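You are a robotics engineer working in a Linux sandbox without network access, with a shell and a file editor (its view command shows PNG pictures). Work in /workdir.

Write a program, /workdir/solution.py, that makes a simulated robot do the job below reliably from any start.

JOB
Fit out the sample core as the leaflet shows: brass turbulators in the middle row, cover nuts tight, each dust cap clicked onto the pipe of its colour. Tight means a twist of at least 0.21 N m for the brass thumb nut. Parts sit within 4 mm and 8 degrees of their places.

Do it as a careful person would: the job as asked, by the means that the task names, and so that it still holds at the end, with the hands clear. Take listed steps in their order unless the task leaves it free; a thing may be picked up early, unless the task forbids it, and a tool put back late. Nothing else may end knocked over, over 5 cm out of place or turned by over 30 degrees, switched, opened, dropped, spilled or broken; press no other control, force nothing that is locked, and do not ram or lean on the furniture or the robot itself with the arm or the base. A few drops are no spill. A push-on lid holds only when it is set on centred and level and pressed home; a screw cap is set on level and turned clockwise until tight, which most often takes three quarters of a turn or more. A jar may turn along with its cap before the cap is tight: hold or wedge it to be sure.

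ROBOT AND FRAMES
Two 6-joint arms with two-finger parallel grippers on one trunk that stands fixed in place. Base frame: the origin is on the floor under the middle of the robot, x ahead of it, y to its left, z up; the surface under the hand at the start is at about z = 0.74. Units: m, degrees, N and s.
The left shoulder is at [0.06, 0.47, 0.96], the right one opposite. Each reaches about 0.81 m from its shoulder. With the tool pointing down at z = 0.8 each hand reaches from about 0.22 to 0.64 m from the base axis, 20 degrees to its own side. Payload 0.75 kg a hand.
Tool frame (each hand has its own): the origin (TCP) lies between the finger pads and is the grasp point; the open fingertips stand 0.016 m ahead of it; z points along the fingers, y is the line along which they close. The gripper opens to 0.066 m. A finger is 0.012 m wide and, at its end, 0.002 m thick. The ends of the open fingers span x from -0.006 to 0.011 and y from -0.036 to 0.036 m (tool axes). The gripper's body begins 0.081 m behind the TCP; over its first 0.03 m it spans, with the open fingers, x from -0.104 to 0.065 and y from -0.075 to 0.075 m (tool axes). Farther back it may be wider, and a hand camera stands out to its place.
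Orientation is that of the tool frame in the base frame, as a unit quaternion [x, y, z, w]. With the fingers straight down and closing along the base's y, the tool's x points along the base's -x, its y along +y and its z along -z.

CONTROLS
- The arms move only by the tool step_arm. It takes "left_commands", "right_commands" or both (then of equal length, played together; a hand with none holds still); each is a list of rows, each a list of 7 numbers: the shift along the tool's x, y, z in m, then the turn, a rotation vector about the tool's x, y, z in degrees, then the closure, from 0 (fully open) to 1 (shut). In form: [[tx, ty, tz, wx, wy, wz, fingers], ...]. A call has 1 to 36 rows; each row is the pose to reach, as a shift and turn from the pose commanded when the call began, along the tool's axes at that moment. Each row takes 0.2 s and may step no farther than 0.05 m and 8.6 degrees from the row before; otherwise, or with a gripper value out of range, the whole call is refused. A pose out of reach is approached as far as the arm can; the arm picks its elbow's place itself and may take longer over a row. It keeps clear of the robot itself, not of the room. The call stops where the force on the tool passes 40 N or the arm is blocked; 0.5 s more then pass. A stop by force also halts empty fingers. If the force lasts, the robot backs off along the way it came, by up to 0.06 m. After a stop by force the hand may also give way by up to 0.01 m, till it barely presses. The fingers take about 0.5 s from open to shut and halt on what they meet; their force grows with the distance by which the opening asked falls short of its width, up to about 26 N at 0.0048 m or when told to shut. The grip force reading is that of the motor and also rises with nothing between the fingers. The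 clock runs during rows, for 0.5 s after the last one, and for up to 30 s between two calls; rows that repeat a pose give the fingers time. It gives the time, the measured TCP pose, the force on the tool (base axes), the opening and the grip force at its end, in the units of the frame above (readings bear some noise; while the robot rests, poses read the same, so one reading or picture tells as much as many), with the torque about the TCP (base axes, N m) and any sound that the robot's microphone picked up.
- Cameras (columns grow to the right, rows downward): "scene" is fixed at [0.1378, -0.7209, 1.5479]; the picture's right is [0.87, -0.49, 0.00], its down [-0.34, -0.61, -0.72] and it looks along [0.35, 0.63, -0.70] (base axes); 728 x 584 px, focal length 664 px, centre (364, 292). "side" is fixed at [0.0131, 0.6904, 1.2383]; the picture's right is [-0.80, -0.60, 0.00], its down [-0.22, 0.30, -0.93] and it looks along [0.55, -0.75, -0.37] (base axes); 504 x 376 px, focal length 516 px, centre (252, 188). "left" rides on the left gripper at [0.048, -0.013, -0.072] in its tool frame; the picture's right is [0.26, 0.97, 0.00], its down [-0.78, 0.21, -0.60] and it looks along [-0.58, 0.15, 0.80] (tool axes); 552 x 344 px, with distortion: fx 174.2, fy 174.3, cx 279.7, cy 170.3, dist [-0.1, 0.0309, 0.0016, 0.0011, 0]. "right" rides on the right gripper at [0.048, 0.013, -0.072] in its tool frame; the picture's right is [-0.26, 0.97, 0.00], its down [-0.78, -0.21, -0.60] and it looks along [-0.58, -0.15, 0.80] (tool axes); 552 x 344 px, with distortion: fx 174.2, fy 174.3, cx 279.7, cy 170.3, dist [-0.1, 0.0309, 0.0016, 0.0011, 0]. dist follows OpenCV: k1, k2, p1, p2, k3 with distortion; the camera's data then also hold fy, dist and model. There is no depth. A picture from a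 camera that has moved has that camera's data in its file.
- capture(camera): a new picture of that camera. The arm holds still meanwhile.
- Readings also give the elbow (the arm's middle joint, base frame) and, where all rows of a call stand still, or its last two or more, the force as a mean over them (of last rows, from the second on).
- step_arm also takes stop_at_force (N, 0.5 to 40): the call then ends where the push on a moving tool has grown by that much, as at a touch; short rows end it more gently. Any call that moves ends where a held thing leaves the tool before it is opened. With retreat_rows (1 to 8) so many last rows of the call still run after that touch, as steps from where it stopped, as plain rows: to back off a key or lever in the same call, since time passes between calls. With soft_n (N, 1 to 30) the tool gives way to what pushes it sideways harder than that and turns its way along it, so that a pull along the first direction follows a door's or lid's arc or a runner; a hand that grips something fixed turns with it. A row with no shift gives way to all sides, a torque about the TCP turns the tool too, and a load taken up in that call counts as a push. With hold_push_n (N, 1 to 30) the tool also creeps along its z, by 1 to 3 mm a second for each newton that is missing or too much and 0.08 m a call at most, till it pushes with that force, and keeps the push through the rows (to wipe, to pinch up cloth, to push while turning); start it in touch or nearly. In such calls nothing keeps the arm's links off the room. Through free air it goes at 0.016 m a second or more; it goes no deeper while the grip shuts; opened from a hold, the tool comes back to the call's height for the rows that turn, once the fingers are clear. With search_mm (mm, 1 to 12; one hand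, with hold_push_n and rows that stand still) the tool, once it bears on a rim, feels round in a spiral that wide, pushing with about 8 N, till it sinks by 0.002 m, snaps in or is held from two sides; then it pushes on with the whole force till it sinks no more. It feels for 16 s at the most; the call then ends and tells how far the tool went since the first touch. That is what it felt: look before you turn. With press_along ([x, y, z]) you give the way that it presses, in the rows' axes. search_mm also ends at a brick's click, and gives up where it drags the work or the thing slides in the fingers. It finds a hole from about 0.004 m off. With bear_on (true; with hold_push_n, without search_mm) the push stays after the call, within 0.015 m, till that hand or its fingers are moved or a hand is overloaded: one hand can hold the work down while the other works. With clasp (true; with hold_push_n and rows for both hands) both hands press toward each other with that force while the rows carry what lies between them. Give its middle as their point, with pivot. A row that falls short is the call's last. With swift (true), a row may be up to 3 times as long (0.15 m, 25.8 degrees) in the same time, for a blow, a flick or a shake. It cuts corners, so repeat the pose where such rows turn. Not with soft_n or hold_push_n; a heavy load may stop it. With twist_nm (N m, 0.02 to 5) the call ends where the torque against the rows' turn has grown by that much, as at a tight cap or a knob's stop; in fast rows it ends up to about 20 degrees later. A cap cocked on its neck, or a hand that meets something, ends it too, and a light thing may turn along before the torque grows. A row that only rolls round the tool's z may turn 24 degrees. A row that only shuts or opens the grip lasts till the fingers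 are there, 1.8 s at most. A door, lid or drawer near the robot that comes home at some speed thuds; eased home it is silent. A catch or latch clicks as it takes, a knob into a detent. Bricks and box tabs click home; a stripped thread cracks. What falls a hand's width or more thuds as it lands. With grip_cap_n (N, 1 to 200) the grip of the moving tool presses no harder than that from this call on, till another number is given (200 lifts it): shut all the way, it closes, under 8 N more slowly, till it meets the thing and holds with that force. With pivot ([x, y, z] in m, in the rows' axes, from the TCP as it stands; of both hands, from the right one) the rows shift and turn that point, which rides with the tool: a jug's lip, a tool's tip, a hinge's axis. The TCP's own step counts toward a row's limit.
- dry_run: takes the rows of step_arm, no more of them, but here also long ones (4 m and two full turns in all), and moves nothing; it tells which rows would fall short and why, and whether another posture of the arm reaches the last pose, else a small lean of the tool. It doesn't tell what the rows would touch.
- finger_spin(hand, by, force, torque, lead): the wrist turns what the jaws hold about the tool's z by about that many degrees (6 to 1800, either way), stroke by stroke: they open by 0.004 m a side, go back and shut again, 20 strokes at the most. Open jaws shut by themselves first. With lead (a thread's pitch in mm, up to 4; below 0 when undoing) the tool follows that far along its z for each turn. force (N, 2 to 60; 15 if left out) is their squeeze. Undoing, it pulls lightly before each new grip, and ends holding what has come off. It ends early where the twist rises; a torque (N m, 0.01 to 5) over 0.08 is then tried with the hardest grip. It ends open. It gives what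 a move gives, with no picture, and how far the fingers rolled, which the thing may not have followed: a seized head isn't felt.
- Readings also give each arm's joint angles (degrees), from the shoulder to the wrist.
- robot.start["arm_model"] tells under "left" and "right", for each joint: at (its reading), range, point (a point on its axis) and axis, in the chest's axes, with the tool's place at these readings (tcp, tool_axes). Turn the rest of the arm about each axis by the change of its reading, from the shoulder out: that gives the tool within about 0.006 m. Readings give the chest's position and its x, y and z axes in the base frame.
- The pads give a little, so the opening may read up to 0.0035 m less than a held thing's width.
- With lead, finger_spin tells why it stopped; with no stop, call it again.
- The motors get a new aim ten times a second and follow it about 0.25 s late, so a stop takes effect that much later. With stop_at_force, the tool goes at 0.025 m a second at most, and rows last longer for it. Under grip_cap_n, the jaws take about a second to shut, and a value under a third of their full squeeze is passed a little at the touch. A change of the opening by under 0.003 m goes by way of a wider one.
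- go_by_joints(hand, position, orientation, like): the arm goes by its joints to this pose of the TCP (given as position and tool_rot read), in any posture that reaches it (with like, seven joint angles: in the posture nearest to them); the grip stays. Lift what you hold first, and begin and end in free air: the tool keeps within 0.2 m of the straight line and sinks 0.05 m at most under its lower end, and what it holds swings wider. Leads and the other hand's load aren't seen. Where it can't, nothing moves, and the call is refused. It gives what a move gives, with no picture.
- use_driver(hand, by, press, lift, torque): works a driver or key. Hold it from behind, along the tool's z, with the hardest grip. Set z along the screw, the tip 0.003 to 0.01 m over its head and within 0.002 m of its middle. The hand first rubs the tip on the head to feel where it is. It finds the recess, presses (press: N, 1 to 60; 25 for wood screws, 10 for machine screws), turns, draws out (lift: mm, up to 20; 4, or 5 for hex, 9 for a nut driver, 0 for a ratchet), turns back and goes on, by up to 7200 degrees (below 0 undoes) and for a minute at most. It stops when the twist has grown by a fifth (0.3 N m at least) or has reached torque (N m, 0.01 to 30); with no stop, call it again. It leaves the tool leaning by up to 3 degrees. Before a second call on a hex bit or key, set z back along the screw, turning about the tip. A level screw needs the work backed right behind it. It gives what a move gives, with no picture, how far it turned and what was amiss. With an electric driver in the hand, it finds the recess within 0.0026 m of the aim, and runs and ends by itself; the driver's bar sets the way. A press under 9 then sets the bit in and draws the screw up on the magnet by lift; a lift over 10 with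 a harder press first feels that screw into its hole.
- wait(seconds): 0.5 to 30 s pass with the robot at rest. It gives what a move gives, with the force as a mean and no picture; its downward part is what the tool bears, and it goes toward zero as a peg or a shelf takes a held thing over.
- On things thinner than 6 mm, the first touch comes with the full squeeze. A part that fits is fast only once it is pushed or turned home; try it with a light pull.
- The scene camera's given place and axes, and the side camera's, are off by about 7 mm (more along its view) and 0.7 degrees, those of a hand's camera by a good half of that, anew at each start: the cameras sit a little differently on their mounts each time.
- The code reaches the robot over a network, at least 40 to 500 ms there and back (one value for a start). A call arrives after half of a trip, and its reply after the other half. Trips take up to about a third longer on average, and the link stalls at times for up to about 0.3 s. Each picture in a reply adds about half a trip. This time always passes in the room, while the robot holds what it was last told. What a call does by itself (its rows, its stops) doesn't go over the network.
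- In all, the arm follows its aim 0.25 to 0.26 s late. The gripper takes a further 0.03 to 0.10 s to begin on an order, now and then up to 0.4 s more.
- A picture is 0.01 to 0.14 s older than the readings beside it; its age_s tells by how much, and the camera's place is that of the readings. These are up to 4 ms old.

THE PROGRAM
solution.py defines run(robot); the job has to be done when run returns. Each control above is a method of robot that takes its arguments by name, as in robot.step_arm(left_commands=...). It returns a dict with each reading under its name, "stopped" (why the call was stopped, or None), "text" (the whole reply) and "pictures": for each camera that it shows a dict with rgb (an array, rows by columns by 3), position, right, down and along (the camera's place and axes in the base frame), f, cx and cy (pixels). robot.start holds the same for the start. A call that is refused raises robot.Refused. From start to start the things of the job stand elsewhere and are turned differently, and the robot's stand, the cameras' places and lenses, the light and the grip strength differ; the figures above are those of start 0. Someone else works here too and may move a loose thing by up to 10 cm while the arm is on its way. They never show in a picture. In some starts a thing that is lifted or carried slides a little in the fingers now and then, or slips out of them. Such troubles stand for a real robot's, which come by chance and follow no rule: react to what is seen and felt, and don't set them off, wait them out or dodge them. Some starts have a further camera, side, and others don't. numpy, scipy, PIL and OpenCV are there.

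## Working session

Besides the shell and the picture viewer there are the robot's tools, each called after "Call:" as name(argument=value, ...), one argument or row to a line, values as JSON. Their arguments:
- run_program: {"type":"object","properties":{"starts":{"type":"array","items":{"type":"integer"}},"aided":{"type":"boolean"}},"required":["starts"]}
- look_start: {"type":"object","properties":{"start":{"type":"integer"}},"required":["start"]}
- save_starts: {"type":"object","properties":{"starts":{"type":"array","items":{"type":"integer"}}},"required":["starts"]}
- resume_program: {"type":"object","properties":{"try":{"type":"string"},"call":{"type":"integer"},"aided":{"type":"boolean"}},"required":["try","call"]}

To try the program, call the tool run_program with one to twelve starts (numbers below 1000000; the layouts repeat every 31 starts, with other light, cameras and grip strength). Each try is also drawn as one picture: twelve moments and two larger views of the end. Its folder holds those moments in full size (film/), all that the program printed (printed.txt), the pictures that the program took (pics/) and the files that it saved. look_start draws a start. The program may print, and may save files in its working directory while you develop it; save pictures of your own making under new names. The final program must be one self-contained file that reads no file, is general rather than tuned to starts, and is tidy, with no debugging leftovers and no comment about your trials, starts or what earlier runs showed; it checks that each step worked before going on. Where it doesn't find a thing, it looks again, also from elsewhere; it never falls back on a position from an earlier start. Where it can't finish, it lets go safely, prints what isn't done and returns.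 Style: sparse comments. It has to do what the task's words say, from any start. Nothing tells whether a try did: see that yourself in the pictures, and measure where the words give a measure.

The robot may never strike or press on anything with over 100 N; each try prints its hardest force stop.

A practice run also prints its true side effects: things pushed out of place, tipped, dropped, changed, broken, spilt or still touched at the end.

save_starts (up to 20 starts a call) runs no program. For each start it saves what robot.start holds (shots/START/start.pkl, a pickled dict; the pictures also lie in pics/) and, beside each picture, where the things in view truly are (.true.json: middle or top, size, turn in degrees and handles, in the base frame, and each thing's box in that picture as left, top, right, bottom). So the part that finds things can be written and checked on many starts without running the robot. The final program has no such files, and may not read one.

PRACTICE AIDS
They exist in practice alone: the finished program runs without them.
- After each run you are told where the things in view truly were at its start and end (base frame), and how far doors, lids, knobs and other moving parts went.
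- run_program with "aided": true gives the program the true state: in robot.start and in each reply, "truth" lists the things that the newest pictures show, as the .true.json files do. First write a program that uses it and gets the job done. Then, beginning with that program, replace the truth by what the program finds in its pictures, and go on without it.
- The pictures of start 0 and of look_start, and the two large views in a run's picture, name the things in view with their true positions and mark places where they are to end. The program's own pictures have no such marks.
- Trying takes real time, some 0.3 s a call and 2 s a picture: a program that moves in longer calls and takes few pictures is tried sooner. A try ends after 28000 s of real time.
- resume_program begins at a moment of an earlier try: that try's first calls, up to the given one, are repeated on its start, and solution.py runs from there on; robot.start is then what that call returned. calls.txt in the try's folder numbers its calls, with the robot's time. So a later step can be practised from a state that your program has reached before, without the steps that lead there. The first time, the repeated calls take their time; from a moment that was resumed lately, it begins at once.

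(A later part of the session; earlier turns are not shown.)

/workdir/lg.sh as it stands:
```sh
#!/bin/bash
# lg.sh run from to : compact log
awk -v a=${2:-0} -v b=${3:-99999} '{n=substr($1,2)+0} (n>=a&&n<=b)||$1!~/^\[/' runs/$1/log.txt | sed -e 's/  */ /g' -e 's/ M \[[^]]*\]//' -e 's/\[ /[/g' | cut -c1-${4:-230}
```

```bash
cd /workdir && for s in 4 25 14; do ./lg.sh 026_start$s 24 | grep -v ' mv '; done
```

```text
[25] core [635.36 22.87 812.98 0. 0. -0.43]
[35] True [('thumb nut', array([519.8 , 30.64, 754.99])), ('thumb nut', array([345.47, -130.05, 755. ])), ('red cap', array([517.04, -54.63, 756.99])), ('blue cap', array([453.28, -14.98, 756.98]))]
[37] PLAN gasket [578.21 -251.31 758. 0. 0. -0.37] [-33.62 -86.85 7.35] lean 51 az -0 draw [-0. -0. -0.]
[47] INHAND gasket [0.44 -0.63 0.11 -0.04 0.12 0.03] 128 0.89 holes [-53.97 -274.26 -45.66 -52.96 -274.26 -45.1 ] op 25.0
[50] INHAND gasket [0.75 -0.22 -0.18 0.02 -0.1 0.04] 127 0.88 holes [-2.65 -2.32 18.79 -2.37 -2.32 17.87] op 25.0
[55] INHAND gasket [0.58 -0.41 -0.17 0.05 -0.06 0.35] 128 0.90 holes [2.42 0.12 11.13 2.75 0.12 10.47] op 25.0
[62] INHAND gasket [-0.5 0. 0.08 -0. 0.09 0.05] 127 0.89 holes [0.53 -0.6 -3.58 1.18 -0.6 -3.94] op 25.0
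[64] INHAND gasket [0.08 0.11 -0.04 -0.04 -0.05 -0.08] 129 0.90 holes [0.59 -0.82 -9.23 1.04 -0.82 -9.07] op 25.0
[66] INHAND gasket [0.23 0. 0.04 0. -0.1 0.05] 120 0.83 holes [1.45 0.22 -16.7 1.41 0.22 -17.24] op 25.0
[72] PLAN cover [727.16 -258.31 765. 0. 0. -2.8 ] [-4.57 -4.57 18.71] lean 57 az 45 draw [-0.11 -0.04 -0. ]
[87] INHAND cover [1.2 -0.81 0.39 0.62 -0.37 -0.06] 82 0.66 holes [35.26 -475.59 -62.05 -16.29 -467.57 -60.08] op 42.3
[90] INHAND cover [-1.51 -0.3 0.07 0.19 0.7 0.05] 33 0.27 holes [-6.22 -0.77 19.4 -5.41 -0.76 18.85] op 42.3
[95] INHAND cover [0.27 0.05 -0.91 0.44 -0.07 0.05] 38 0.31 holes [0.24 3.28 11.69 0.82 3.29 9.2 ] op 42.3
[102] INHAND cover [0.18 -0.95 -0.45 0.92 -0.18 0.39] 56 0.47 holes [-1.34 0.84 -8.51 0.88 0.88 -11.97] op 42.3
[104] INHAND cover [0.03 -0.09 0.22 1.17 -0.86 0.41] 51 0.44 holes [1.35 2.88 -14.36 2.31 2.98 -20.3 ] op 42.2
[106] INHAND cover [1.31 1.37 -3.05 -0.87 -1.14 -0.64] 87 0.69 holes [5.42 4.55 -20.11 2.03 4.59 -20.38] op 42.2
[108] INHAND cover [-0.14 -0.12 0.01 -0.75 0.58 -0.15] 87 0.69 holes [1.45 5.89 -20.03 1.89 5.89 -20.21] op 42.4
[110] INHAND cover [-0.26 -0.34 0.04 -1.47 1.28 -0.11] 85 0.65 holes [2.65 5. -20.53 2.51 5. -20.69] op 42.4
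[112] INHAND cover [0.07 0.44 0.94 -0.9 2.19 -0.16] 32 0.24 holes [2.37 2.36 -25.83 2.74 2.37 -24.37] op 42.5
[114] INHAND cover [-1.05 -1.32 -0.64 -0.91 -0. 1.03] 80 0.60 holes [-0.85 1.06 -33.38 1.74 1.08 -33.44] op 42.5
[25] core [524.37 -22.02 812.2 0. 0. 0.17]
[27] True [('thumb nut', array([279.56, -87.18, 754.99])), ('thumb nut', array([465.6 , -156.86, 754.99])), ('red cap', array([385.5 , 34.84, 757. ]))]
[29] PLAN gasket [544.46 -320.21 758. 0. 0. -11.6 ] [-2.42 -86.85 9.5 ] lean 18 az -0 draw [-0. -0. -0.]
[38] INHAND gasket [0.83 -1.43 0.12 0.64 -0.32 0.12] 100 0.98 holes [36.95 -303.09 -43.21 3.18 -299.69 -45.17] op 25.7
[41] INHAND gasket [0.03 -0.06 -0.11 0. 0. 0.02] 103 1.00 holes [-1. -1.37 21.4 -0.69 -1.37 20.98] op 25.7
[45] INHAND gasket [-0.29 0.12 0.28 -0.04 0.25 0.14] 99 0.97 holes [-0.06 -0.5 7.37 0.78 -0.49 8.28] op 25.7
[52] INHAND gasket [-0.45 -0.23 2.38 1.6 -0.31 0.28] 82 0.85 holes [-0.1 -0.83 -2.55 0.09 -0.73 -8.37] op 25.7
[54] INHAND gasket [-0.22 0. 0.27 0.21 0.05 0.15] 82 0.86 holes [-0.18 -0.66 -11.74 0.08 -0.66 -11.67] op 25.7
[56] INHAND gasket [-0.04 0.07 0.05 -0.01 -0.06 0.02] 81 0.85 holes [0.05 -0.78 -19.76 0.49 -0.78 -20.17] op 25.7
[62] PLAN cover [721.84 -296.52 765. 0. 0. -2.64] [-6.08 0.53 19. ] lean 54 az -5 draw [-0.1 -0.03 -0. ]
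[66] PLAN cover [722.34 -297.03 765. 0. 0. -2.53] [-6.08 0.53 19. ] lean 54 az -5 draw [-0.1 -0.03 -0. ]
[70] PLAN cover [722.38 -296.76 765. 0. 0. -2.53] [-6.08 0.53 19. ] lean 54 az -5 draw [-0.1 -0.03 -0. ]
[74] PLAN cover [722.11 -296.94 765. 0. 0. -2.56] [-6.08 0.53 19. ] lean 54 az -5 draw [-0.1 -0.03 -0. ]
[76] Traceback (most recent call last):
 File "solution.py", line 1523, in run
 try: body(_Rb(robot))
 ~~~~^^^^^^^^^^^^
 File "solution.py", line 1548, in body
 P(B).fit();B.regard(R,B.core[:3,3],.22)
 ~~~~~~~~^^
 File "solution.py", line 1440, in fit
 self.pick()
 ~~~~~~~~~^^
 File "solution.py", line 1404, in pick
 raise Trouble("the %s could not be picked up" % self.name)
<run_path>.Trouble: the cover could not be picked up

[25] core [541.62 -70.75 812.91 0. 0. -0.13]
[27] True [('thumb nut', array([347.09, -65.15, 755. ])), ('thumb nut', array([541.8 , -222.42, 754.98])), ('red cap', array([428.45, -188.28, 756.99])), ('blue cap', array([456.82, 51.28, 756.98]))]
[29] PLAN gasket [376.56 -353.67 758. 0. 0. 10.09] [-11.47 -86.85 8.94] lean 6 az -0 draw [-0. -0. -0.]
[40] INHAND gasket [-0.14 0.36 0.28 0.17 -0.07 0.01] 91 0.99 holes [-179.6 -284.29 -43.9 -149.64 -281.62 -43.72] op 24.9
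[43] INHAND gasket [-0.06 -0.06 0.1 0.07 0.03 0.03] 90 0.98 holes [-2.62 -0.45 22.09 -1.57 -0.44 20.9 ] op 24.9
[47] INHAND gasket [-0.04 0.02 0.15 0.11 0.02 0.03] 91 0.99 holes [-0.4 -0.34 7.43 -0.38 -0.34 6.96] op 24.9
[53] INHAND gasket [0.04 -0.03 0.19 0.29 -0.25 0. ] 85 0.92 holes [0.47 -0.4 -7.38 0.48 -0.4 -7.94] op 24.9
[55] INHAND gasket [-0.01 -0.02 -0.07 -0.03 -0. 0.02] 87 0.95 holes [0.34 -0.06 -19.36 0.7 -0.06 -19.9 ] op 24.9
[61] PLAN cover [663.87 -336.4 765. 0. 0. 2.15] [-2.4 -1.38 21.34] lean 30 az 30 draw [-0.06 -0.01 -0. ]
[72] INHAND cover [0.19 -0.1 0.5 0.07 0.16 -0.18] 102 0.80 holes [63.95 -279.59 -58.08 69.54 -279.5 -57.99] op 43.7
[75] INHAND cover [0.03 -0.23 -0.03 0.08 -0.01 0.08] 92 0.72 holes [-2.02 -0.71 22.64 -1.62 -0.7 21.2 ] op 43.7
[79] INHAND cover [0.04 -0.01 -0.06 -0.03 -0.02 0.02] 92 0.72 holes [0.25 0.13 8.33 0.12 0.13 8.59] op 43.7
[86] INHAND cover [-0.02 -0.05 0.05 0.06 -0.05 0.02] 95 0.75 holes [1.45 1.29 -8.08 0.96 1.29 -8.45] op 43.7
[88] INHAND cover [-0.03 0.06 0.06 0.02 -0.01 -0.01] 92 0.72 holes [1.36 1.37 -21.25 1.17 1.37 -21.97] op 43.7
[90] INHAND cover [-1.44 -0.79 0.7 -1.01 3.29 0.92] 90 0.72 holes [0.77 1.53 -21.6 0.94 1.53 -21.96] op 43.8
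[92] INHAND cover [-1.76 -0.83 0.69 -1.55 2.84 1.15] 89 0.74 holes [0.62 1.28 -21.52 1.64 1.28 -21.03] op 43.8
[94] INHAND cover [-1.87 -0.85 1.24 -0.23 0.03 0.49] 83 0.70 holes [-0.76 0.56 -33.16 0.47 0.56 -33.4 ] op 43.7
```

```bash
cd /workdir; ls; wc -l src/*.py; cat mk.sh lg.sh; cat harness.py
```

```text
a1.py
arm0.py
blade.pkl
body.py
bundle.py
cam.py
corefits.pkl
cores.pkl
dev.py
harness.py
head.py
kin.py
kinfit.pkl
lg.sh
m1.py
m2.py
m3.py
m4.py
m5.py
mk.sh
mont.py
pics
runs
shots
solution.py
spots.pkl
src
start0
t1.py
t10.py
t11.py
t12.py
t13.py
t2.py
t20.py
t21.py
t22.py
t23.py
t24.py
t25.py
t26.py
t3.py
t30.py
t31.py
t32.py
t33.py
t34.py
t35.py
t36.py
t37.py
t38.py
t39.py
t4.py
t5.py
t6.py
t7.py
t8.py
t9.py
v
x1.py
x10.py
x11.py
x12.py
x13.py
x14.py
x2.py
x3.py
x4.py
x5.py
x6.py
x7.py
x8.py
  102 src/a_geo.py
  281 src/b_view.py
  195 src/c_parts.py
  344 src/d_arm.py
  152 src/e_bench.py
  235 src/f_turb.py
  172 src/g_plates.py
 1481 total
#!/bin/bash
cd /workdir; cat src/[a-y]_*.py harness.py "$@" > solution.py; python -c "import ast;ast.parse(open('solution.py').read())"
#!/bin/bash
# lg.sh run from to : compact log
awk -v a=${2:-0} -v b=${3:-99999} '{n=substr($1,2)+0} (n>=a&&n<=b)||$1!~/^\[/' runs/$1/log.txt | sed -e 's/  */ /g' -e 's/ M \[[^]]*\]//' -e 's/\[ /[/g' | cut -c1-${4:-230}


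# ---- development harness
import pickle as _pk, time as _tm, traceback as _tb
np.set_printoptions(precision=2, suppress=True, linewidth=220)
_F = open('log.txt', 'w'); _LOG = []; _MV = []; _N = [0]
def PR(*a): print('[%d]' % _N[0], *a, file=_F, flush=True)
class _Rb:
    def __init__(s, r): s.r = r; s.start = r.start; s.Refused = r.Refused; s.truth = r.start.get('truth')
    def __getattr__(s, k):
        f = getattr(s.r, k)
        def call(**kw):
            r = f(**kw); _N[0] += 1
            if r.get('truth'): s.truth = r['truth']
            if k != 'capture':
                ex = [l for l in r['text'].split('\n') if l and not l.startswith(('time_s', 'left_', 'right_', 'chest', 'left joints', 'right joints', 'truth'))]
                if ex or r['stopped']: PR('   >>', k, r['stopped'], str(ex)[:500])
            return r
        return call
_look = Arm.look
def _l(s, *a, **k):
    v = _look(s, *a, **k)
    _LOG.append(dict(n=_N[0], side=s.side, rgb=v.rgb, read=v.read, pose=v.pose, q=v.q, tool=s.tool, mount=s.mount, opening=s.opening, f=v.f, c=v.c, dist=v.dist, truth=getattr(s.robot, 'truth', None)))
    return v
Arm.look = _l
def _rec(s, q0, what, o=''):
    r = s.reply
    _MV.append(dict(n=_N[0], side=s.side, q0=q0, q=s.q, aim=s.aim, way=s.way.copy(), F=s.force, M=r[s.side + '_moment'], rows=what, op=s.opening, t=r['time_s']))
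    PR('  mv', s.side[0], what, s.tool[:3, 3] * 1e3, 'q', np.round(s.q / DEG), 'lag', (s.aim - s.q) / DEG, 'F', s.force, 'M', r[s.side + '_moment'], 'op %.1f %.1f' % (s.opening * 1e3, r[s.side + '_gripper_force']), 't', r['time_s'], o or '')
_send, _swing = Arm.send, Arm.swing_to
def _s(s, aims, closure=None, **o):
    q0 = s.q; r = _send(s, aims, closure, **o); _rec(s, q0, len(aims), o); return r
def _sw(s, aim):
    q0 = s.q; r = _swing(s, aim); _rec(s, q0, 0); return r
Arm.send, Arm.swing_to = _s, _sw
_BENCH = []
_binit = Bench.__init__
def _bi(s, *a): _binit(s, *a); _BENCH.append(s)
Bench.__init__ = _bi
def _wrap(body):
    def run(robot):
        try: body(_Rb(robot))
        except Exception: PR(_tb.format_exc()); print(_tb.format_exc().strip().split("\n")[-1])
        b = _BENCH[-1]
        for e in _LOG: e.pop('rgb')
        _pk.dump(dict(pics=_LOG, moves=_MV, core=b.core, arms={a.side: dict(offset=a.offset, mount=a.mount) for a in b.arms}), open('log.pkl', 'wb'))
    return run
```

```bash
cd /workdir; cat src/a_geo.py src/b_view.py
```

```text
"""Fits out the sample core: turbulators, gasket, cover, thumb nuts and dust caps.

The joints are soft and the readings are off, so every grasp and every seating is steered by
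the hand's camera: edge models of the parts are fitted to its pictures.
"""
import functools

import cv2
import numpy as np
from scipy.spatial.transform import Rotation

MM = 1e-3
DEG = np.pi / 180
X, Y, Z = np.eye(3)


class Trouble(Exception):
    """A step did not work out."""


# ---------------------------------------------------------------- frames

def rot(w):
    return cv2.Rodrigues(np.asarray(w, float))[0]


def rotvec(R):
    return Rotation.from_matrix(R).as_rotvec()


def squared_up(M):
    u, _, v = np.linalg.svd(np.asarray(M, float))
    return u @ v


def frame(p=(0, 0, 0), R=np.eye(3)):
    T = np.eye(4)
    T[:3, :3], T[:3, 3] = R, p
    return T


def flat(p, yaw=0.0):
    return frame(p, rot(Z * yaw))


def inv(T):
    return frame(-T[:3, :3].T @ T[:3, 3], T[:3, :3].T)


def put(T, P):
    return np.asarray(P, float) @ T[:3, :3].T + T[:3, 3]


def twist(x):
    return frame(x[:3], rot(x[3:]))


def untwist(T):
    return np.r_[T[:3, 3], rotvec(T[:3, :3])]


def shifted(T, d):
    return frame(T[:3, 3] + d, T[:3, :3])


def yaw_of(T):
    return np.arctan2(T[1, 0], T[0, 0])


def levelled(T):
    return flat(T[:3, 3], yaw_of(T))


def tilt_of(T):
    return np.arccos(np.clip(T[2, 2], -1, 1))


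def wrap(a, period=2 * np.pi):
    return (a + period / 2) % period - period / 2


def unit(v):
    return v / np.maximum(np.linalg.norm(v, axis=-1, keepdims=True), 1e-12)


def norm(v):
    return float(np.linalg.norm(v))


def heading(a):
    return np.array([np.cos(a), np.sin(a), 0.0])


def leaning(azimuth, lean):
    """Tool axes: fingers down, leaning toward the azimuth, closing level, camera underneath."""
    return rot(Z * azimuth) @ rot(-Y * lean) @ np.diag([-1.0, 1, -1])


def sigmas(shift, turn):
    return np.r_[np.ones(3) * shift, np.ones(3) * turn]


# ---------------------------------------------------------------- pictures and edge fitting

LIGHT, WARM, GREEN, RED, BLUE, YELLOW, ANY = range(7)
HUES = np.array([[0.3, 0.4, 0.3], [1.0, -0.6, -0.4], [-1.0, 1.0, 0.0], [1.0, -1.0, 0.0],
                 [-0.5, -0.5, 1.0], [0.7, 0.3, -1.0], [0, 0, 0]], np.float32)


def logs(light):
    return np.log(light + 0.006) / 2.2


def fallen(step, hue, fall):
    """How much of the expected fall in hue a step in colour shows."""
    size = np.linalg.norm(step @ HUES[:3].T * np.float32([1, 2, 2]), axis=-1) if np.any(hue == ANY) else 0
    return np.where(hue == ANY, size, np.sum(step * HUES[hue], -1)) / fall


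class View:
    """One picture, with its lens and its camera's place: as read, and as best known."""

    def __init__(self, pic):
        self.rgb = np.ascontiguousarray(pic["rgb"])
        self.read = frame(pic["position"], squared_up(np.transpose([pic["right"], pic["down"], pic["along"]])))
        self.pose = self.read
        self.f = np.array([pic["f"], pic.get("fy", pic["f"])], float)
        self.c = np.array([pic["cx"], pic["cy"]], float) - 0.5
        self.dist = np.array(pic.get("dist", np.zeros(5)), float)
        self.size = np.array(self.rgb.shape[1::-1])
        self.hidden = np.zeros(self.rgb.shape[:2], np.uint8)
        self.light = (self.rgb.astype(np.float32) / 255) ** 2.2
        self.softened = logs(cv2.GaussianBlur(self.light, (0, 0), 0.6))

    def project(self, P):
        z = np.maximum(P[..., 2], 1e-3)
        x, y = np.clip(P[..., 0] / z, -3, 3), np.clip(P[..., 1] / z, -3, 3)
        k1, k2, p1, p2, k3 = self.dist
        r = x * x + y * y
        g = 1 + r * (k1 + r * (k2 + r * k3))
        bent = np.stack([x * g + 2 * p1 * x * y + p2 * (r + 2 * x * x),
                         y * g + p1 * (r + 2 * y * y) + 2 * p2 * x * y], -1)
        return bent * self.f + self.c

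    def rays(self, uv):
        K = np.array([[self.f[0], 0, self.c[0]], [0, self.f[1], self.c[1]], [0, 0, 1]])
        uv = np.asarray(uv, float)
        n = cv2.undistortPointsIter(uv.reshape(-1, 1, 2), K, self.dist, None, None, (3, 40, 1e-8))
        return np.concatenate([n.reshape(uv.shape), np.ones(uv.shape[:-1] + (1,))], -1)

    def sees(self, uv, margin=3):
        inside = np.all((uv > margin) & (uv < self.size - 1 - margin), -1)
        i = np.clip(np.rint(uv).astype(int), 0, self.size - 1)
        return inside & (self.hidden[i[..., 1], i[..., 0]] == 0)

    def hide(self, P, margin=1):
        """Marks as hidden what lies behind the hull of these points (camera frame)."""
        uv = np.clip(self.project(P[P[:, 2] > 2 * MM]), -2000, 2000)
        if len(uv) > 2:
            hull = cv2.convexHull(np.rint(uv * 8).astype(np.int32))
            cv2.fillConvexPoly(self.hidden, hull, 1, shift=3)
            cv2.polylines(self.hidden, [hull], True, 1, 2 * margin + 1, shift=3)

    def sample(self, uv, picture=None):
        m = uv.reshape(len(uv), -1, 2).astype(np.float32)
        got = cv2.remap(self.light if picture is None else picture, m, None, cv2.INTER_LINEAR,
                        borderMode=cv2.BORDER_REPLICATE)
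        return got.reshape(uv.shape[:-1] + (3,))

    def plan_view(self, T, half, step):
        """The plane z = 0 of T (in the camera's frame) seen square on; rows run along its x."""
        xs, ys = (np.arange(-h, h + step / 2, step) for h in half)
        grid = np.stack(np.broadcast_arrays(xs[:, None], ys[None, :], 0.0), -1)
        uv = self.project(put(T, grid))
        return self.sample(uv), self.sees(uv, 1), grid


class Edges:
    """Points on a model's outlines, each with its tangent, its outward side and the hue that falls there."""

    def __init__(self):
        self.parts = []

    def add(self, P, tangent, out, hue, fall, tag=0):
        n = len(P)
        if n:
            self.parts.append(np.column_stack([P, np.broadcast_to(tangent, (n, 3)), np.broadcast_to(out, (n, 3)),
                                               np.full(n, hue), np.full(n, fall), np.full(n, tag)]))

    def line(self, a, b, out, hue, fall, step=5 * MM, tag=0):
        a, b = np.asarray(a, float), np.asarray(b, float)
        n = max(2, int(norm(b - a) / step))
        self.add(a + (np.arange(n)[:, None] + 0.5) / n * (b - a), unit(b - a), out, hue, fall, tag)

    def circle(self, centre, radius, hue, fall, n=20, facing=None, tag=0):
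        a = (np.arange(n) + 0.5) * 2 * np.pi / n
        out = np.column_stack([np.cos(a), np.sin(a), np.zeros(n)])
        if facing is not None:
            out = out[out @ unit(facing * (X + Y)) > 0.15]
        self.add(np.asarray(centre) + radius * out, np.cross(Z, out), out, hue, fall, tag)

    def flanks(self, eye, foot, height, radius, hue, fall, step=2 * MM, tag=0):
        """The two sides of an upright cylinder as seen from the eye."""
        to_eye = (eye - foot) * (X + Y)
        if norm(to_eye) > 1.5 * radius:
            for sign in (-1, 1):
                out = rot(Z * sign * np.arccos(radius / norm(to_eye))) @ unit(to_eye)
                self.line(foot + radius * out, foot + radius * out + height * Z, out, hue, fall, step, tag)

    def drum(self, eye, foot, height, radius, hue, fall, n=36, tag=0):
        """The whole outline of an upright cylinder seen from above."""
        foot = np.asarray(foot, float)
        if norm((eye - foot)[:2]) < radius:
            return self.circle(foot + height * Z, radius, hue, fall, n, tag=tag)
        self.circle(foot + height * Z, radius, hue, fall, n, foot - eye, tag)
        self.circle(foot, radius, hue, fall, n, eye - foot, tag)
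        self.flanks(eye, foot, height, radius, hue, fall, tag=tag)

    def slab(self, eye, half, low, high, hue, fall, step=5 * MM, window=False, tag=0):
        """The outline of a flat box, or of a window in one, seen from above."""
        for out, along, d, w in ((X, Y, *half), (-X, Y, *half), (Y, X, *half[::-1]), (-Y, X, *half[::-1])):
            near = (eye @ out > d) != window
            mid = d * out + (low if near else high) * Z
            ends = (w - 2 * MM) * along
            self.line(mid - ends, mid + ends, -out if window else out, hue, fall, step, tag)

    def done(self):
        e = np.vstack(self.parts)
        self.P, self.tangent, self.out = e[:, :3], e[:, 3:6], e[:, 6:9]
        self.hue, self.fall, self.tag = e[:, 9].astype(int), e[:, 10], e[:, 11].astype(int)
        return self


class Fit:
    """A model's pose in the camera's frame, and how much of its outline was found."""

    def __init__(self, T, found, shown, tag, rms, cov):
        self.T, self.found, self.shown, self.tag, self.rms, self.cov = T, found, shown, tag, rms, cov
        self.count = int(found.sum())
        self.share = self.count / max(int(shown.sum()), 1)


def edges_of(model, T):
    return model(inv(T)[:3, 3]).done()


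def find_edges(view, T, e, reach):
    """Looks across each model edge for the nearest fitting step in its hue."""
    P = put(T, e.P)
    uv = view.project(P)
    along = unit(view.project(P + 1e-4 * e.tangent @ T[:3, :3].T) - uv)
    across = np.column_stack([-along[:, 1], along[:, 0]])
    across *= np.sign(np.sum(across * (view.project(P + 1e-4 * e.out @ T[:3, :3].T) - uv), 1))[:, None]
    shown = view.sees(uv) & view.sees(uv + 1.5 * across) & view.sees(uv - 1.5 * across) & (P[:, 2] > 0.01)
    s = np.arange(-np.ceil(reach) - 4, np.ceil(reach) + 4.1, 0.5)
    line = uv[:, None] + s[:, None] * across[:, None]
    light = sum(view.sample(line + k * along[:, None]) for k in (-0.8, 0, 0.8)) / 3
    c = logs(light)
    drop = np.zeros(c.shape[:2])
    drop[:, 3:-3] = fallen((c[:, :-6] + c[:, 1:-5] + c[:, 2:-4] - c[:, 4:-2] - c[:, 5:-1] - c[:, 6:]) / 3,
                           e.hue[:, None], e.fall[:, None])
    peak = (drop >= np.roll(drop, 1, 1)) & (drop > np.roll(drop, -1, 1)) & (drop > 0.2) & (np.abs(s) < reach + 1)
    merit = np.minimum(drop, 1.0) * np.exp(-0.5 * (s / (0.8 * reach)) ** 2) * peak
    k, rows = merit.argmax(1), np.arange(len(P))
    offset = s[k]
    for _ in range(2):  # the edge lies where the light is halfway between that of its two sides
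        mid = np.rint((offset - s[0]) / 0.5).astype(int)
        near = light[rows[:, None], np.clip(mid[:, None] + np.arange(-5, 6), 0, len(s) - 1)]
        a, b = near[:, :2].mean(1), near[:, -2:].mean(1)
        w = np.where(e.hue[:, None] == ANY, unit(logs(a) - logs(b)), HUES[e.hue]) / ((a + b) / 2 + 0.006)
        span = np.sum((a - b) * w, 1)
        part = np.einsum("nsc,nc->ns", near[:, 2:-2] - b[:, None], w) / np.where(abs(span) > 1e-3, span, 1)[:, None]
        offset = np.clip(s[0] + 0.5 * (mid + np.clip(part, 0, 1).sum(1) - 3.5), s[k] - 1.5, s[k] + 1.5)
    found = shown & (merit[rows, k] > 0) & view.sees(uv + offset[:, None] * across)
    return uv + offset[:, None] * across, across, np.minimum(drop[rows, k], 1.0) * found, shown


def refine(view, model, T, sigma, reaches=(5, 3, 2, 1.5), prior=None):
    """Gauss-Newton fit of a model's pose to the edges in a picture; sigma is how well the prior is known."""
    prior = T if prior is None else prior
    sigma = np.maximum(sigma, 1e-7)
    for reach in reaches:
        e = edges_of(model, T)
        target, across, strength, shown = find_edges(view, T, e, reach)
        for scale in (0.5 * reach, 0.3 * reach, 0.25 * reach):
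            uv = view.project(put(T, e.P))
            miss = np.sum((target - uv) * across, 1)
            J = np.column_stack([np.sum((view.project(put(T @ twist(d), e.P)) - uv) * across, 1) / 1e-6
                                 for d in np.eye(6) * 1e-6])
            w = strength / (1 + (miss / scale) ** 2) ** 2 / (0.5 + 0.5 * scale) ** 2
            H = J.T @ (J * w[:, None]) + np.diag(sigma ** -2.0)
            T = T @ twist(np.linalg.solve(H, J.T @ (w * miss) + untwist(inv(T) @ prior) / sigma ** 2))
    miss = np.sum((target - view.project(put(T, e.P))) * across, 1)
    found = (strength > 0.25) & (np.abs(miss) < 0.9)
    rms = float(np.sqrt(np.mean(miss[found] ** 2))) if found.any() else 9.0
    return Fit(T, found, shown, e.tag, rms, np.linalg.inv(H))


def contrast(view, e, T, moves, gap, pick=slice(None)):
    """How well each of a model's edge points lies on an edge of the picture, for many moves of a pose."""
    P = np.stack([e.P[pick] - gap * e.out[pick], e.P[pick] + gap * e.out[pick]]).reshape(-1, 3)
    R = T[:3, :3] @ Rotation.from_rotvec(moves[:, 3:]).as_matrix()
    Q = P.astype(np.float32) @ R.transpose(0, 2, 1).astype(np.float32) + put(T, moves[:, :3])[:, None]
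    uv = view.project(Q).reshape(len(moves), 2, -1, 2)
    value = view.sample(uv, view.softened)
    gain = fallen(value[:, 0] - value[:, 1], e.hue[pick], e.fall[pick])
    gain = np.where(e.hue[pick] == ANY, np.tanh(gain), np.clip(gain, -0.5, 1))
    return np.where(view.sees(uv, 1).all(1), gain, 0.25)


def search(view, model, T, draw, gap=2.5 * MM, count=700, rounds=5):
    """Coarse search: poses drawn about T are bred toward the best contrast across the model's edges."""
    rng = np.random.default_rng(0)
    e = edges_of(model, T)
    uv = view.project(put(T, e.P))
    pick = np.flatnonzero(np.all((uv > -40) & (uv < view.size + 40), 1))
    if len(pick) < 8:
        return T
    pick = rng.permutation(pick)[:140]
    z = rng.normal(size=(3 * count, draw.shape[1]))
    z[0] = 0
    for k in range(rounds):
        score = contrast(view, e, T, z @ draw.T, gap, pick).sum(1) - 0.5 * np.sum(z * z, 1)
        best = z[np.argsort(-score)[:max(3, 24 >> k)]]
        z = best[rng.integers(len(best), size=count)] + rng.normal(size=(count, z.shape[1])) * 0.3 * 0.62 ** k
        z[:len(best)] = best
    return T @ twist(draw @ best[0])


def match(view, model, T, sigma, gap, count=300):
    """The best pose near T for a model whose edges may have any hue, and how clear its outline is there."""
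    T = search(view, model, T, np.diag(sigma), gap, count)
    return T, float(contrast(view, edges_of(model, T), T, np.zeros((1, 6)), gap).mean())


def spread(T, sigma, swing):
    """Columns that span where a thing may appear: its own doubt, and the camera's swinging about the hand."""
    R, p = T[:3, :3], T[:3, 3] - 0.09 * Z
    return np.column_stack([np.diag(sigma)] + [swing * np.r_[R.T @ np.cross(a, p), R.T @ a] for a in np.eye(3)])


def scan(view, model, centre, half, yaws, gap=4 * MM, step=2.5 * MM, keep=4):
    """Slides a flat model over a level patch of the room and gives its likeliest places."""
    pad = int(0.14 / step)
    light, seen, grid = view.plan_view(inv(view.pose) @ frame(centre), np.add(half, pad * step), step)
    hues = logs(cv2.GaussianBlur(light, (0, 0), 0.8)) @ HUES.T
    hues[~seen] = np.nan
    hues = np.ascontiguousarray(hues.transpose(2, 0, 1))
    rows, cols = np.subtract(seen.shape, 2 * pad)
    best, turn = np.full((rows, cols), -1e9), np.zeros((rows, cols))
    for yaw in yaws:
        e = edges_of(model, flat(-Z, yaw))
        pick = np.flatnonzero(np.abs(e.P[:, 2]) < 5 * MM)
        score = np.zeros((rows, cols), np.float32)
        for n in pick[::1 + len(pick) // 110]:
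            (a, b), (c, d) = (pad + np.rint(put(flat(0, yaw), e.P[n] + g * e.out[n])[:2] / step).astype(int)
                              for g in (-gap, gap))
            gain = (hues[e.hue[n], a:a + rows, b:b + cols] - hues[e.hue[n], c:c + rows, d:d + cols]) / e.fall[n]
            score += np.nan_to_num(np.clip(gain, -0.5, 1), nan=0.1)
        turn[score > best] = yaw
        best = np.maximum(best, score)
    places = []
    for _ in range(keep):
        i, j = np.unravel_index(best.argmax(), best.shape)
        places.append(flat(centre + grid[i + pad, j + pad], turn[i, j]))
        best[max(i - 5, 0):i + 6, max(j - 5, 0):j + 6] = -1e9
    return places


def tone(view, P):
    uv = view.project(put(inv(view.pose), P))
    seen = view.sees(uv, 1)
    return np.median(logs(view.sample(uv[seen][None]))[0] @ HUES.T, 0) if seen.mean() > 0.4 else None


def spots(view, hue, centre, half, keep=8):
    """Where a level patch of the room shows small spots of a hue."""
    light, seen, grid = view.plan_view(inv(view.pose) @ frame(centre), half, 2 * MM)
    value = logs(light) @ HUES[hue]
    value = np.where(seen, value - np.median(value[seen] if seen.any() else 0), 0).astype(np.float32)
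    score = cv2.GaussianBlur(value, (0, 0), 3) - cv2.GaussianBlur(value, (0, 0), 9)
    peaks = np.argwhere((score == cv2.dilate(score, np.ones((9, 9)))) & (score > 0.08))
    return [centre + grid[i, j] for i, j in sorted(peaks, key=lambda peak: -score[tuple(peak)])[:keep]]
```

```bash
cd /workdir; cat src/c_parts.py
```

```text
# ---------------------------------------------------------------- the parts' shapes

TABLE = 0.74
SHEET = TABLE + 0.072
HALF_SHEET = (0.062, 0.100)
BACK_ROW = [np.array([0.032, 0.038 * k, 0]) for k in (-1.5, -0.5, 0.5, 1.5)]
MIDDLE_ROW = [np.array([0.0, 0.038 * k, 0]) for k in (-1, 0, 1)]
FRONT_ROW = [hole * (-1, 1, 1) for hole in BACK_ROW]
TUBES = BACK_ROW + MIDDLE_ROW + FRONT_ROW
TUBE_RADIUS = 10.4 * MM


def core_model(eye):
    e = Edges()
    for n, hole in enumerate(TUBES):
        e.circle(hole, TUBE_RADIUS, LIGHT, -0.6, 20, tag=n)
    e.slab(eye, HALF_SHEET, -3 * MM, 0, WARM, 0.2, tag=-1)
    return e


SLOTS = [np.array([0.046 * i, 0.040 * j, 0]) for i in (-1.5, -0.5, 0.5, 1.5) for j in (-1, 0, 1)]
HALF_RACK = (0.092, 0.070)
HALF_TAB, TAB, BLADE = 14 * MM, 14 * MM, 66 * MM
STUDS = [0.085 * Y, -0.085 * Y]
STUD = 36 * MM
PIPES = [np.array([0, 0.135, 0.003]), np.array([0, -0.135, 0.003])]


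def rack_model(eye):
    e = Edges()
    for n, slot in enumerate(SLOTS):
        e.circle(slot, 10.5 * MM, LIGHT, -0.4, 16, tag=n)
    for out, along, d, w in ((X, Y, *HALF_RACK), (-X, Y, *HALF_RACK), (Y, X, *HALF_RACK[::-1]), (-Y, X, *HALF_RACK[::-1])):
        if eye @ out < d:
            e.line(d * out - (w - 4 * MM) * along, d * out + (w - 4 * MM) * along, out, WARM, 0.25, tag=-1)
    return e


def blade_model(eye):
    """A turbulator's blade, half a turn of twist below the tab's foot."""
    e = Edges()
    u = np.linspace(0.22, 0.95, 36)
    turn = 185 * DEG * u * u * (3 - 2 * u)
    for side in (-1, 1):
        out = side * np.column_stack([np.cos(turn), np.sin(turn), 0 * u])
        P = out * np.interp(u, (0.82, 1), (9.1 * MM, 4 * MM))[:, None] + (1.5 * MM - BLADE * u[:, None]) * Z
        tangent, sight = unit(np.gradient(P, axis=0)), unit(P - eye)
        e.add(P, tangent, unit(np.cross(tangent, sight)), ANY, 0.25)
    return e


def tab_model(eye):
    e = Edges()
    across = unit(np.cross(X, TAB * Z - eye))
    for side in (-1, 1):
        top = TAB * Z + side * 0.9 * MM * across
        e.line(top - 13 * MM * X, top + 13 * MM * X, side * across, ANY, 0.25, 1.5 * MM)
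        end = side * HALF_TAB * X
        e.line(end + MM * Z, end + (TAB - MM) * Z, unit(np.cross(Z, end - eye)), ANY, 0.25, 1.5 * MM)
    return e


GASKET, HALF_WINDOW, STAND = 2 * MM, (0.050, 0.0737), 16 * MM
COVER, HALF_COVER = 25 * MM, (0.060, 0.100)
NOZZLE, NOZZLE_RADIUS = 24 * MM, 22 * MM
NUT, NUT_RADIUS = 15 * MM, 13.8 * MM
CAP, CAP_RADIUS = 17 * MM, 11.2 * MM


def gasket_model(eye):
    e = Edges()
    e.slab(eye, HALF_SHEET, -GASKET, 0, GREEN, 0.25, 4 * MM)
    e.slab(eye, HALF_WINDOW, -GASKET, 0, GREEN, 0.25, 4 * MM, window=True)
    for stud in STUDS:
        e.circle(stud - GASKET / 2 * Z, 4.2 * MM, GREEN, -0.25, 12, tag=1)
    return e


def cover_model(eye, hue=WARM):
    e = Edges()
    e.slab(eye, HALF_COVER, -COVER, 0, hue, 0.2, 4 * MM)
    for out, along, d, w in ((X, Y, *HALF_COVER), (Y, X, *HALF_COVER[::-1])):
        if abs(eye @ out) > d + 0.02:
            out = out * np.sign(eye @ out)
            e.line(d * out - (w - 2 * MM) * along, d * out + (w - 2 * MM) * along, out, LIGHT, 0.2, 4 * MM, tag=2)
    corners = np.array([(i * HALF_COVER[0], j * HALF_COVER[1], 0) for i in (-1, 1) for j in (-1, 1)])
    sideways = unit(np.cross(Z, corners - eye)) @ eye
    for n, side in ((sideways.argmax(), 1), (sideways.argmin(), -1)) if norm(eye[:2]) > 0.12 else ():
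        e.line(corners[n] - 2 * MM * Z, corners[n] - (COVER - 2 * MM) * Z, side * unit(np.cross(Z, corners[n] - eye)),
               hue, 0.2, 2 * MM, tag=3)
    for stud in STUDS:
        e.circle(stud, 4.9 * MM, LIGHT, -0.5, 14, tag=1)
    if eye[2] > NOZZLE + 0.02:
        e.circle(NOZZLE * Z, 19 * MM, LIGHT, -0.4, 30, tag=4)
    e.circle(0 * Z, NOZZLE_RADIUS, LIGHT, -0.2, 30, eye, tag=5)
    return e


class Round:
    """The shape and colour of a nut or a cap; its frame is in its top face."""

    def __init__(self, name, hue, height, radius):
        self.name, self.hue, self.height, self.radius = name, hue, height, radius

    def model(self, eye):
        e = Edges()
        e.drum(eye, -self.height * Z, self.height, self.radius, self.hue, 0.4)
        if self.hue == YELLOW:
            e.circle(0 * Z, 4.4 * MM, LIGHT, -0.4, 16, tag=1)
        return e

    def sight(self, view, p):
        """The middle of its top face, if it stands on the table near a point."""
        T = inv(view.pose) @ flat([*p[:2], TABLE + self.height])
        T = search(view, self.model, T, np.eye(6)[:, :2] * 2 * MM, 2 * MM, 60, 3)
        fit = refine(view, self.model, T, np.r_[3 * MM, 3 * MM, 0.2 * MM, 1e-3, 1e-3, 1e-3], (2.5, 1.5))
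        T, ring = view.pose @ fit.T, np.array([heading(a) for a in np.arange(0, 360, 20) * DEG])
        own, around = tone(view, put(T, 0.62 * self.radius * ring)), tone(view, put(T, 0.026 * ring - 8 * MM * Z))
        if own is None or around is None or fit.count < 28 or fit.share < 0.66:
            return None
        red, blue, yellow = (own - around)[[RED, BLUE, YELLOW]]
        hue = RED if red > 0.6 else BLUE if blue > 0.42 else YELLOW if yellow > 0.18 and red > 0.08 else None
        hollow = self.hue != YELLOW or tone(view, put(T, 1.5 * MM * ring))[LIGHT] < own[LIGHT] - 0.08
        return T[:3, 3] if hue == self.hue and hollow else None


THUMB_NUT = Round("thumb nut", YELLOW, NUT, NUT_RADIUS)
RED_CAP, BLUE_CAP = Round("red cap", RED, CAP, CAP_RADIUS), Round("blue cap", BLUE, CAP, CAP_RADIUS)


def finger_points(opening, side, points):
    """Points on a finger, given in mm as (x, outward from the pad, z), in the tool's frame."""
    return (np.array(points) * MM + opening / 2 * Y) * (1, side, 1)


def fingers_model(opening):
    def model(eye):
        e = Edges()
        for side in (-1, 1):
            for ends, out, step in (([(4.1, 0.15, 15.5), (-0.2, 0.05, 15.3)], Z - side * Y, 0.8 * MM),
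                                    ([(-2.6, 0.3, 12.6), (-21.9, 5.7, -40.2)], -X - side * Y, 4 * MM),
                                    ([(8.55, 3.55, 12.3), (13.1, 12.9, -9.8)], X + side * Y + Z, 2 * MM)):
                e.line(*finger_points(opening, side, ends), out, LIGHT, -0.5, step)
        return e
    return model


FINGER_HULLS = [[(-2, 0, 15.5), (6, 0, 15.5), (8, 3, 15), (-2, 3, 15), (15.5, 17.5, -20), (17, 3, -20),
                 (-26, 6, -50), (-27, 8, -58), (17, 3, -50)],
                [(15.5, 18, -22), (16, 4, -22), (18, 26, -33), (18, 5, -31), (22.5, 32, -43), (23, 6, -42),
                 (24, 33, -53), (20, 8, -68), (20, 33, -68), (-25, 8, -68), (-25, 33, -68)]]


def filled(points):
    """The points, and more along every line between two of them."""
    t = np.linspace(0, 1, 6)[:, None, None, None]
    return (points[:, None] * t + points[None] * (1 - t)).reshape(-1, 3)


@functools.cache
def hand_cloud(opening, sign):
    """Points on the hand's surface in the tool's frame, each with the room it is to be given."""
    def ring(z, x0, x1, y0, y1):
        return [(x, y, z) for x in (x0, (x0 + x1) / 2, x1) for y in np.linspace(y0, y1, 2 + int((y1 - y0) / 9))]

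    zs = np.r_[15.4:-20:-3.0, -22:-80:-6.0]
    knots = (-80, -53, -43, -20, 12, 15.4)
    sections = zip(zs, *(np.interp(zs, knots, v) for v in ((-25, -26, -23, -15, -3, -2), (22, 24, 23, 17, 8.6, 6),
                                                           (0, 0, 0, 0, 0, 0), (33, 33, 32, 20, 4.5, 3))))
    finger = [point for section in sections for point in ring(*section)]
    rest = (ring(-81, -24, 24, -75, 75) + ring(-105, -24, 24, -75, 75) + ring(-96, -104, -60, -25, 25)
            + ring(-130, -40, 40, -40, 40) + ring(-165, -40, 40, -40, 40)
            + [(x, y - 14 * sign, z) for depth, reach in ((-70, 58), (-82, 66), (-94, 62))
               for x, y, z in ring(depth, 32, reach, -13, 13)])
    P = np.vstack([finger_points(opening, side, finger) for side in (-1, 1)] + [np.array(rest) * MM])
    return P, np.interp(P[:, 2], (-0.07, 0.012), (11 * MM, 3.5 * MM))


def block(T, half, top, radius=0.0):
    """An obstacle that stands on the table: a box with rounded sides, up to a height above its frame."""
    return [T[0, 3], T[1, 3], yaw_of(T), half[0], half[1], radius, T[2, 3] + top]


def gaps(P, blocks):
    """How far each point is from the nearest obstacle, or from the table."""
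    x, y, yaw, hx, hy, radius, top = np.array(blocks).T
    dx, dy = P[:, :1] - x, P[:, 1:2] - y
    u = np.abs(dx * np.cos(yaw) + dy * np.sin(yaw)) - hx
    v = np.abs(dy * np.cos(yaw) - dx * np.sin(yaw)) - hy
    side = np.hypot(np.maximum(u, 0), np.maximum(v, 0)) + np.minimum(np.maximum(u, v), 0) - radius
    over = P[:, 2:] - top
    gap = np.hypot(np.maximum(side, 0), np.maximum(over, 0)) + np.minimum(np.maximum(side, over), 0)
    return np.minimum(gap.min(1), P[:, 2] - TABLE)
```

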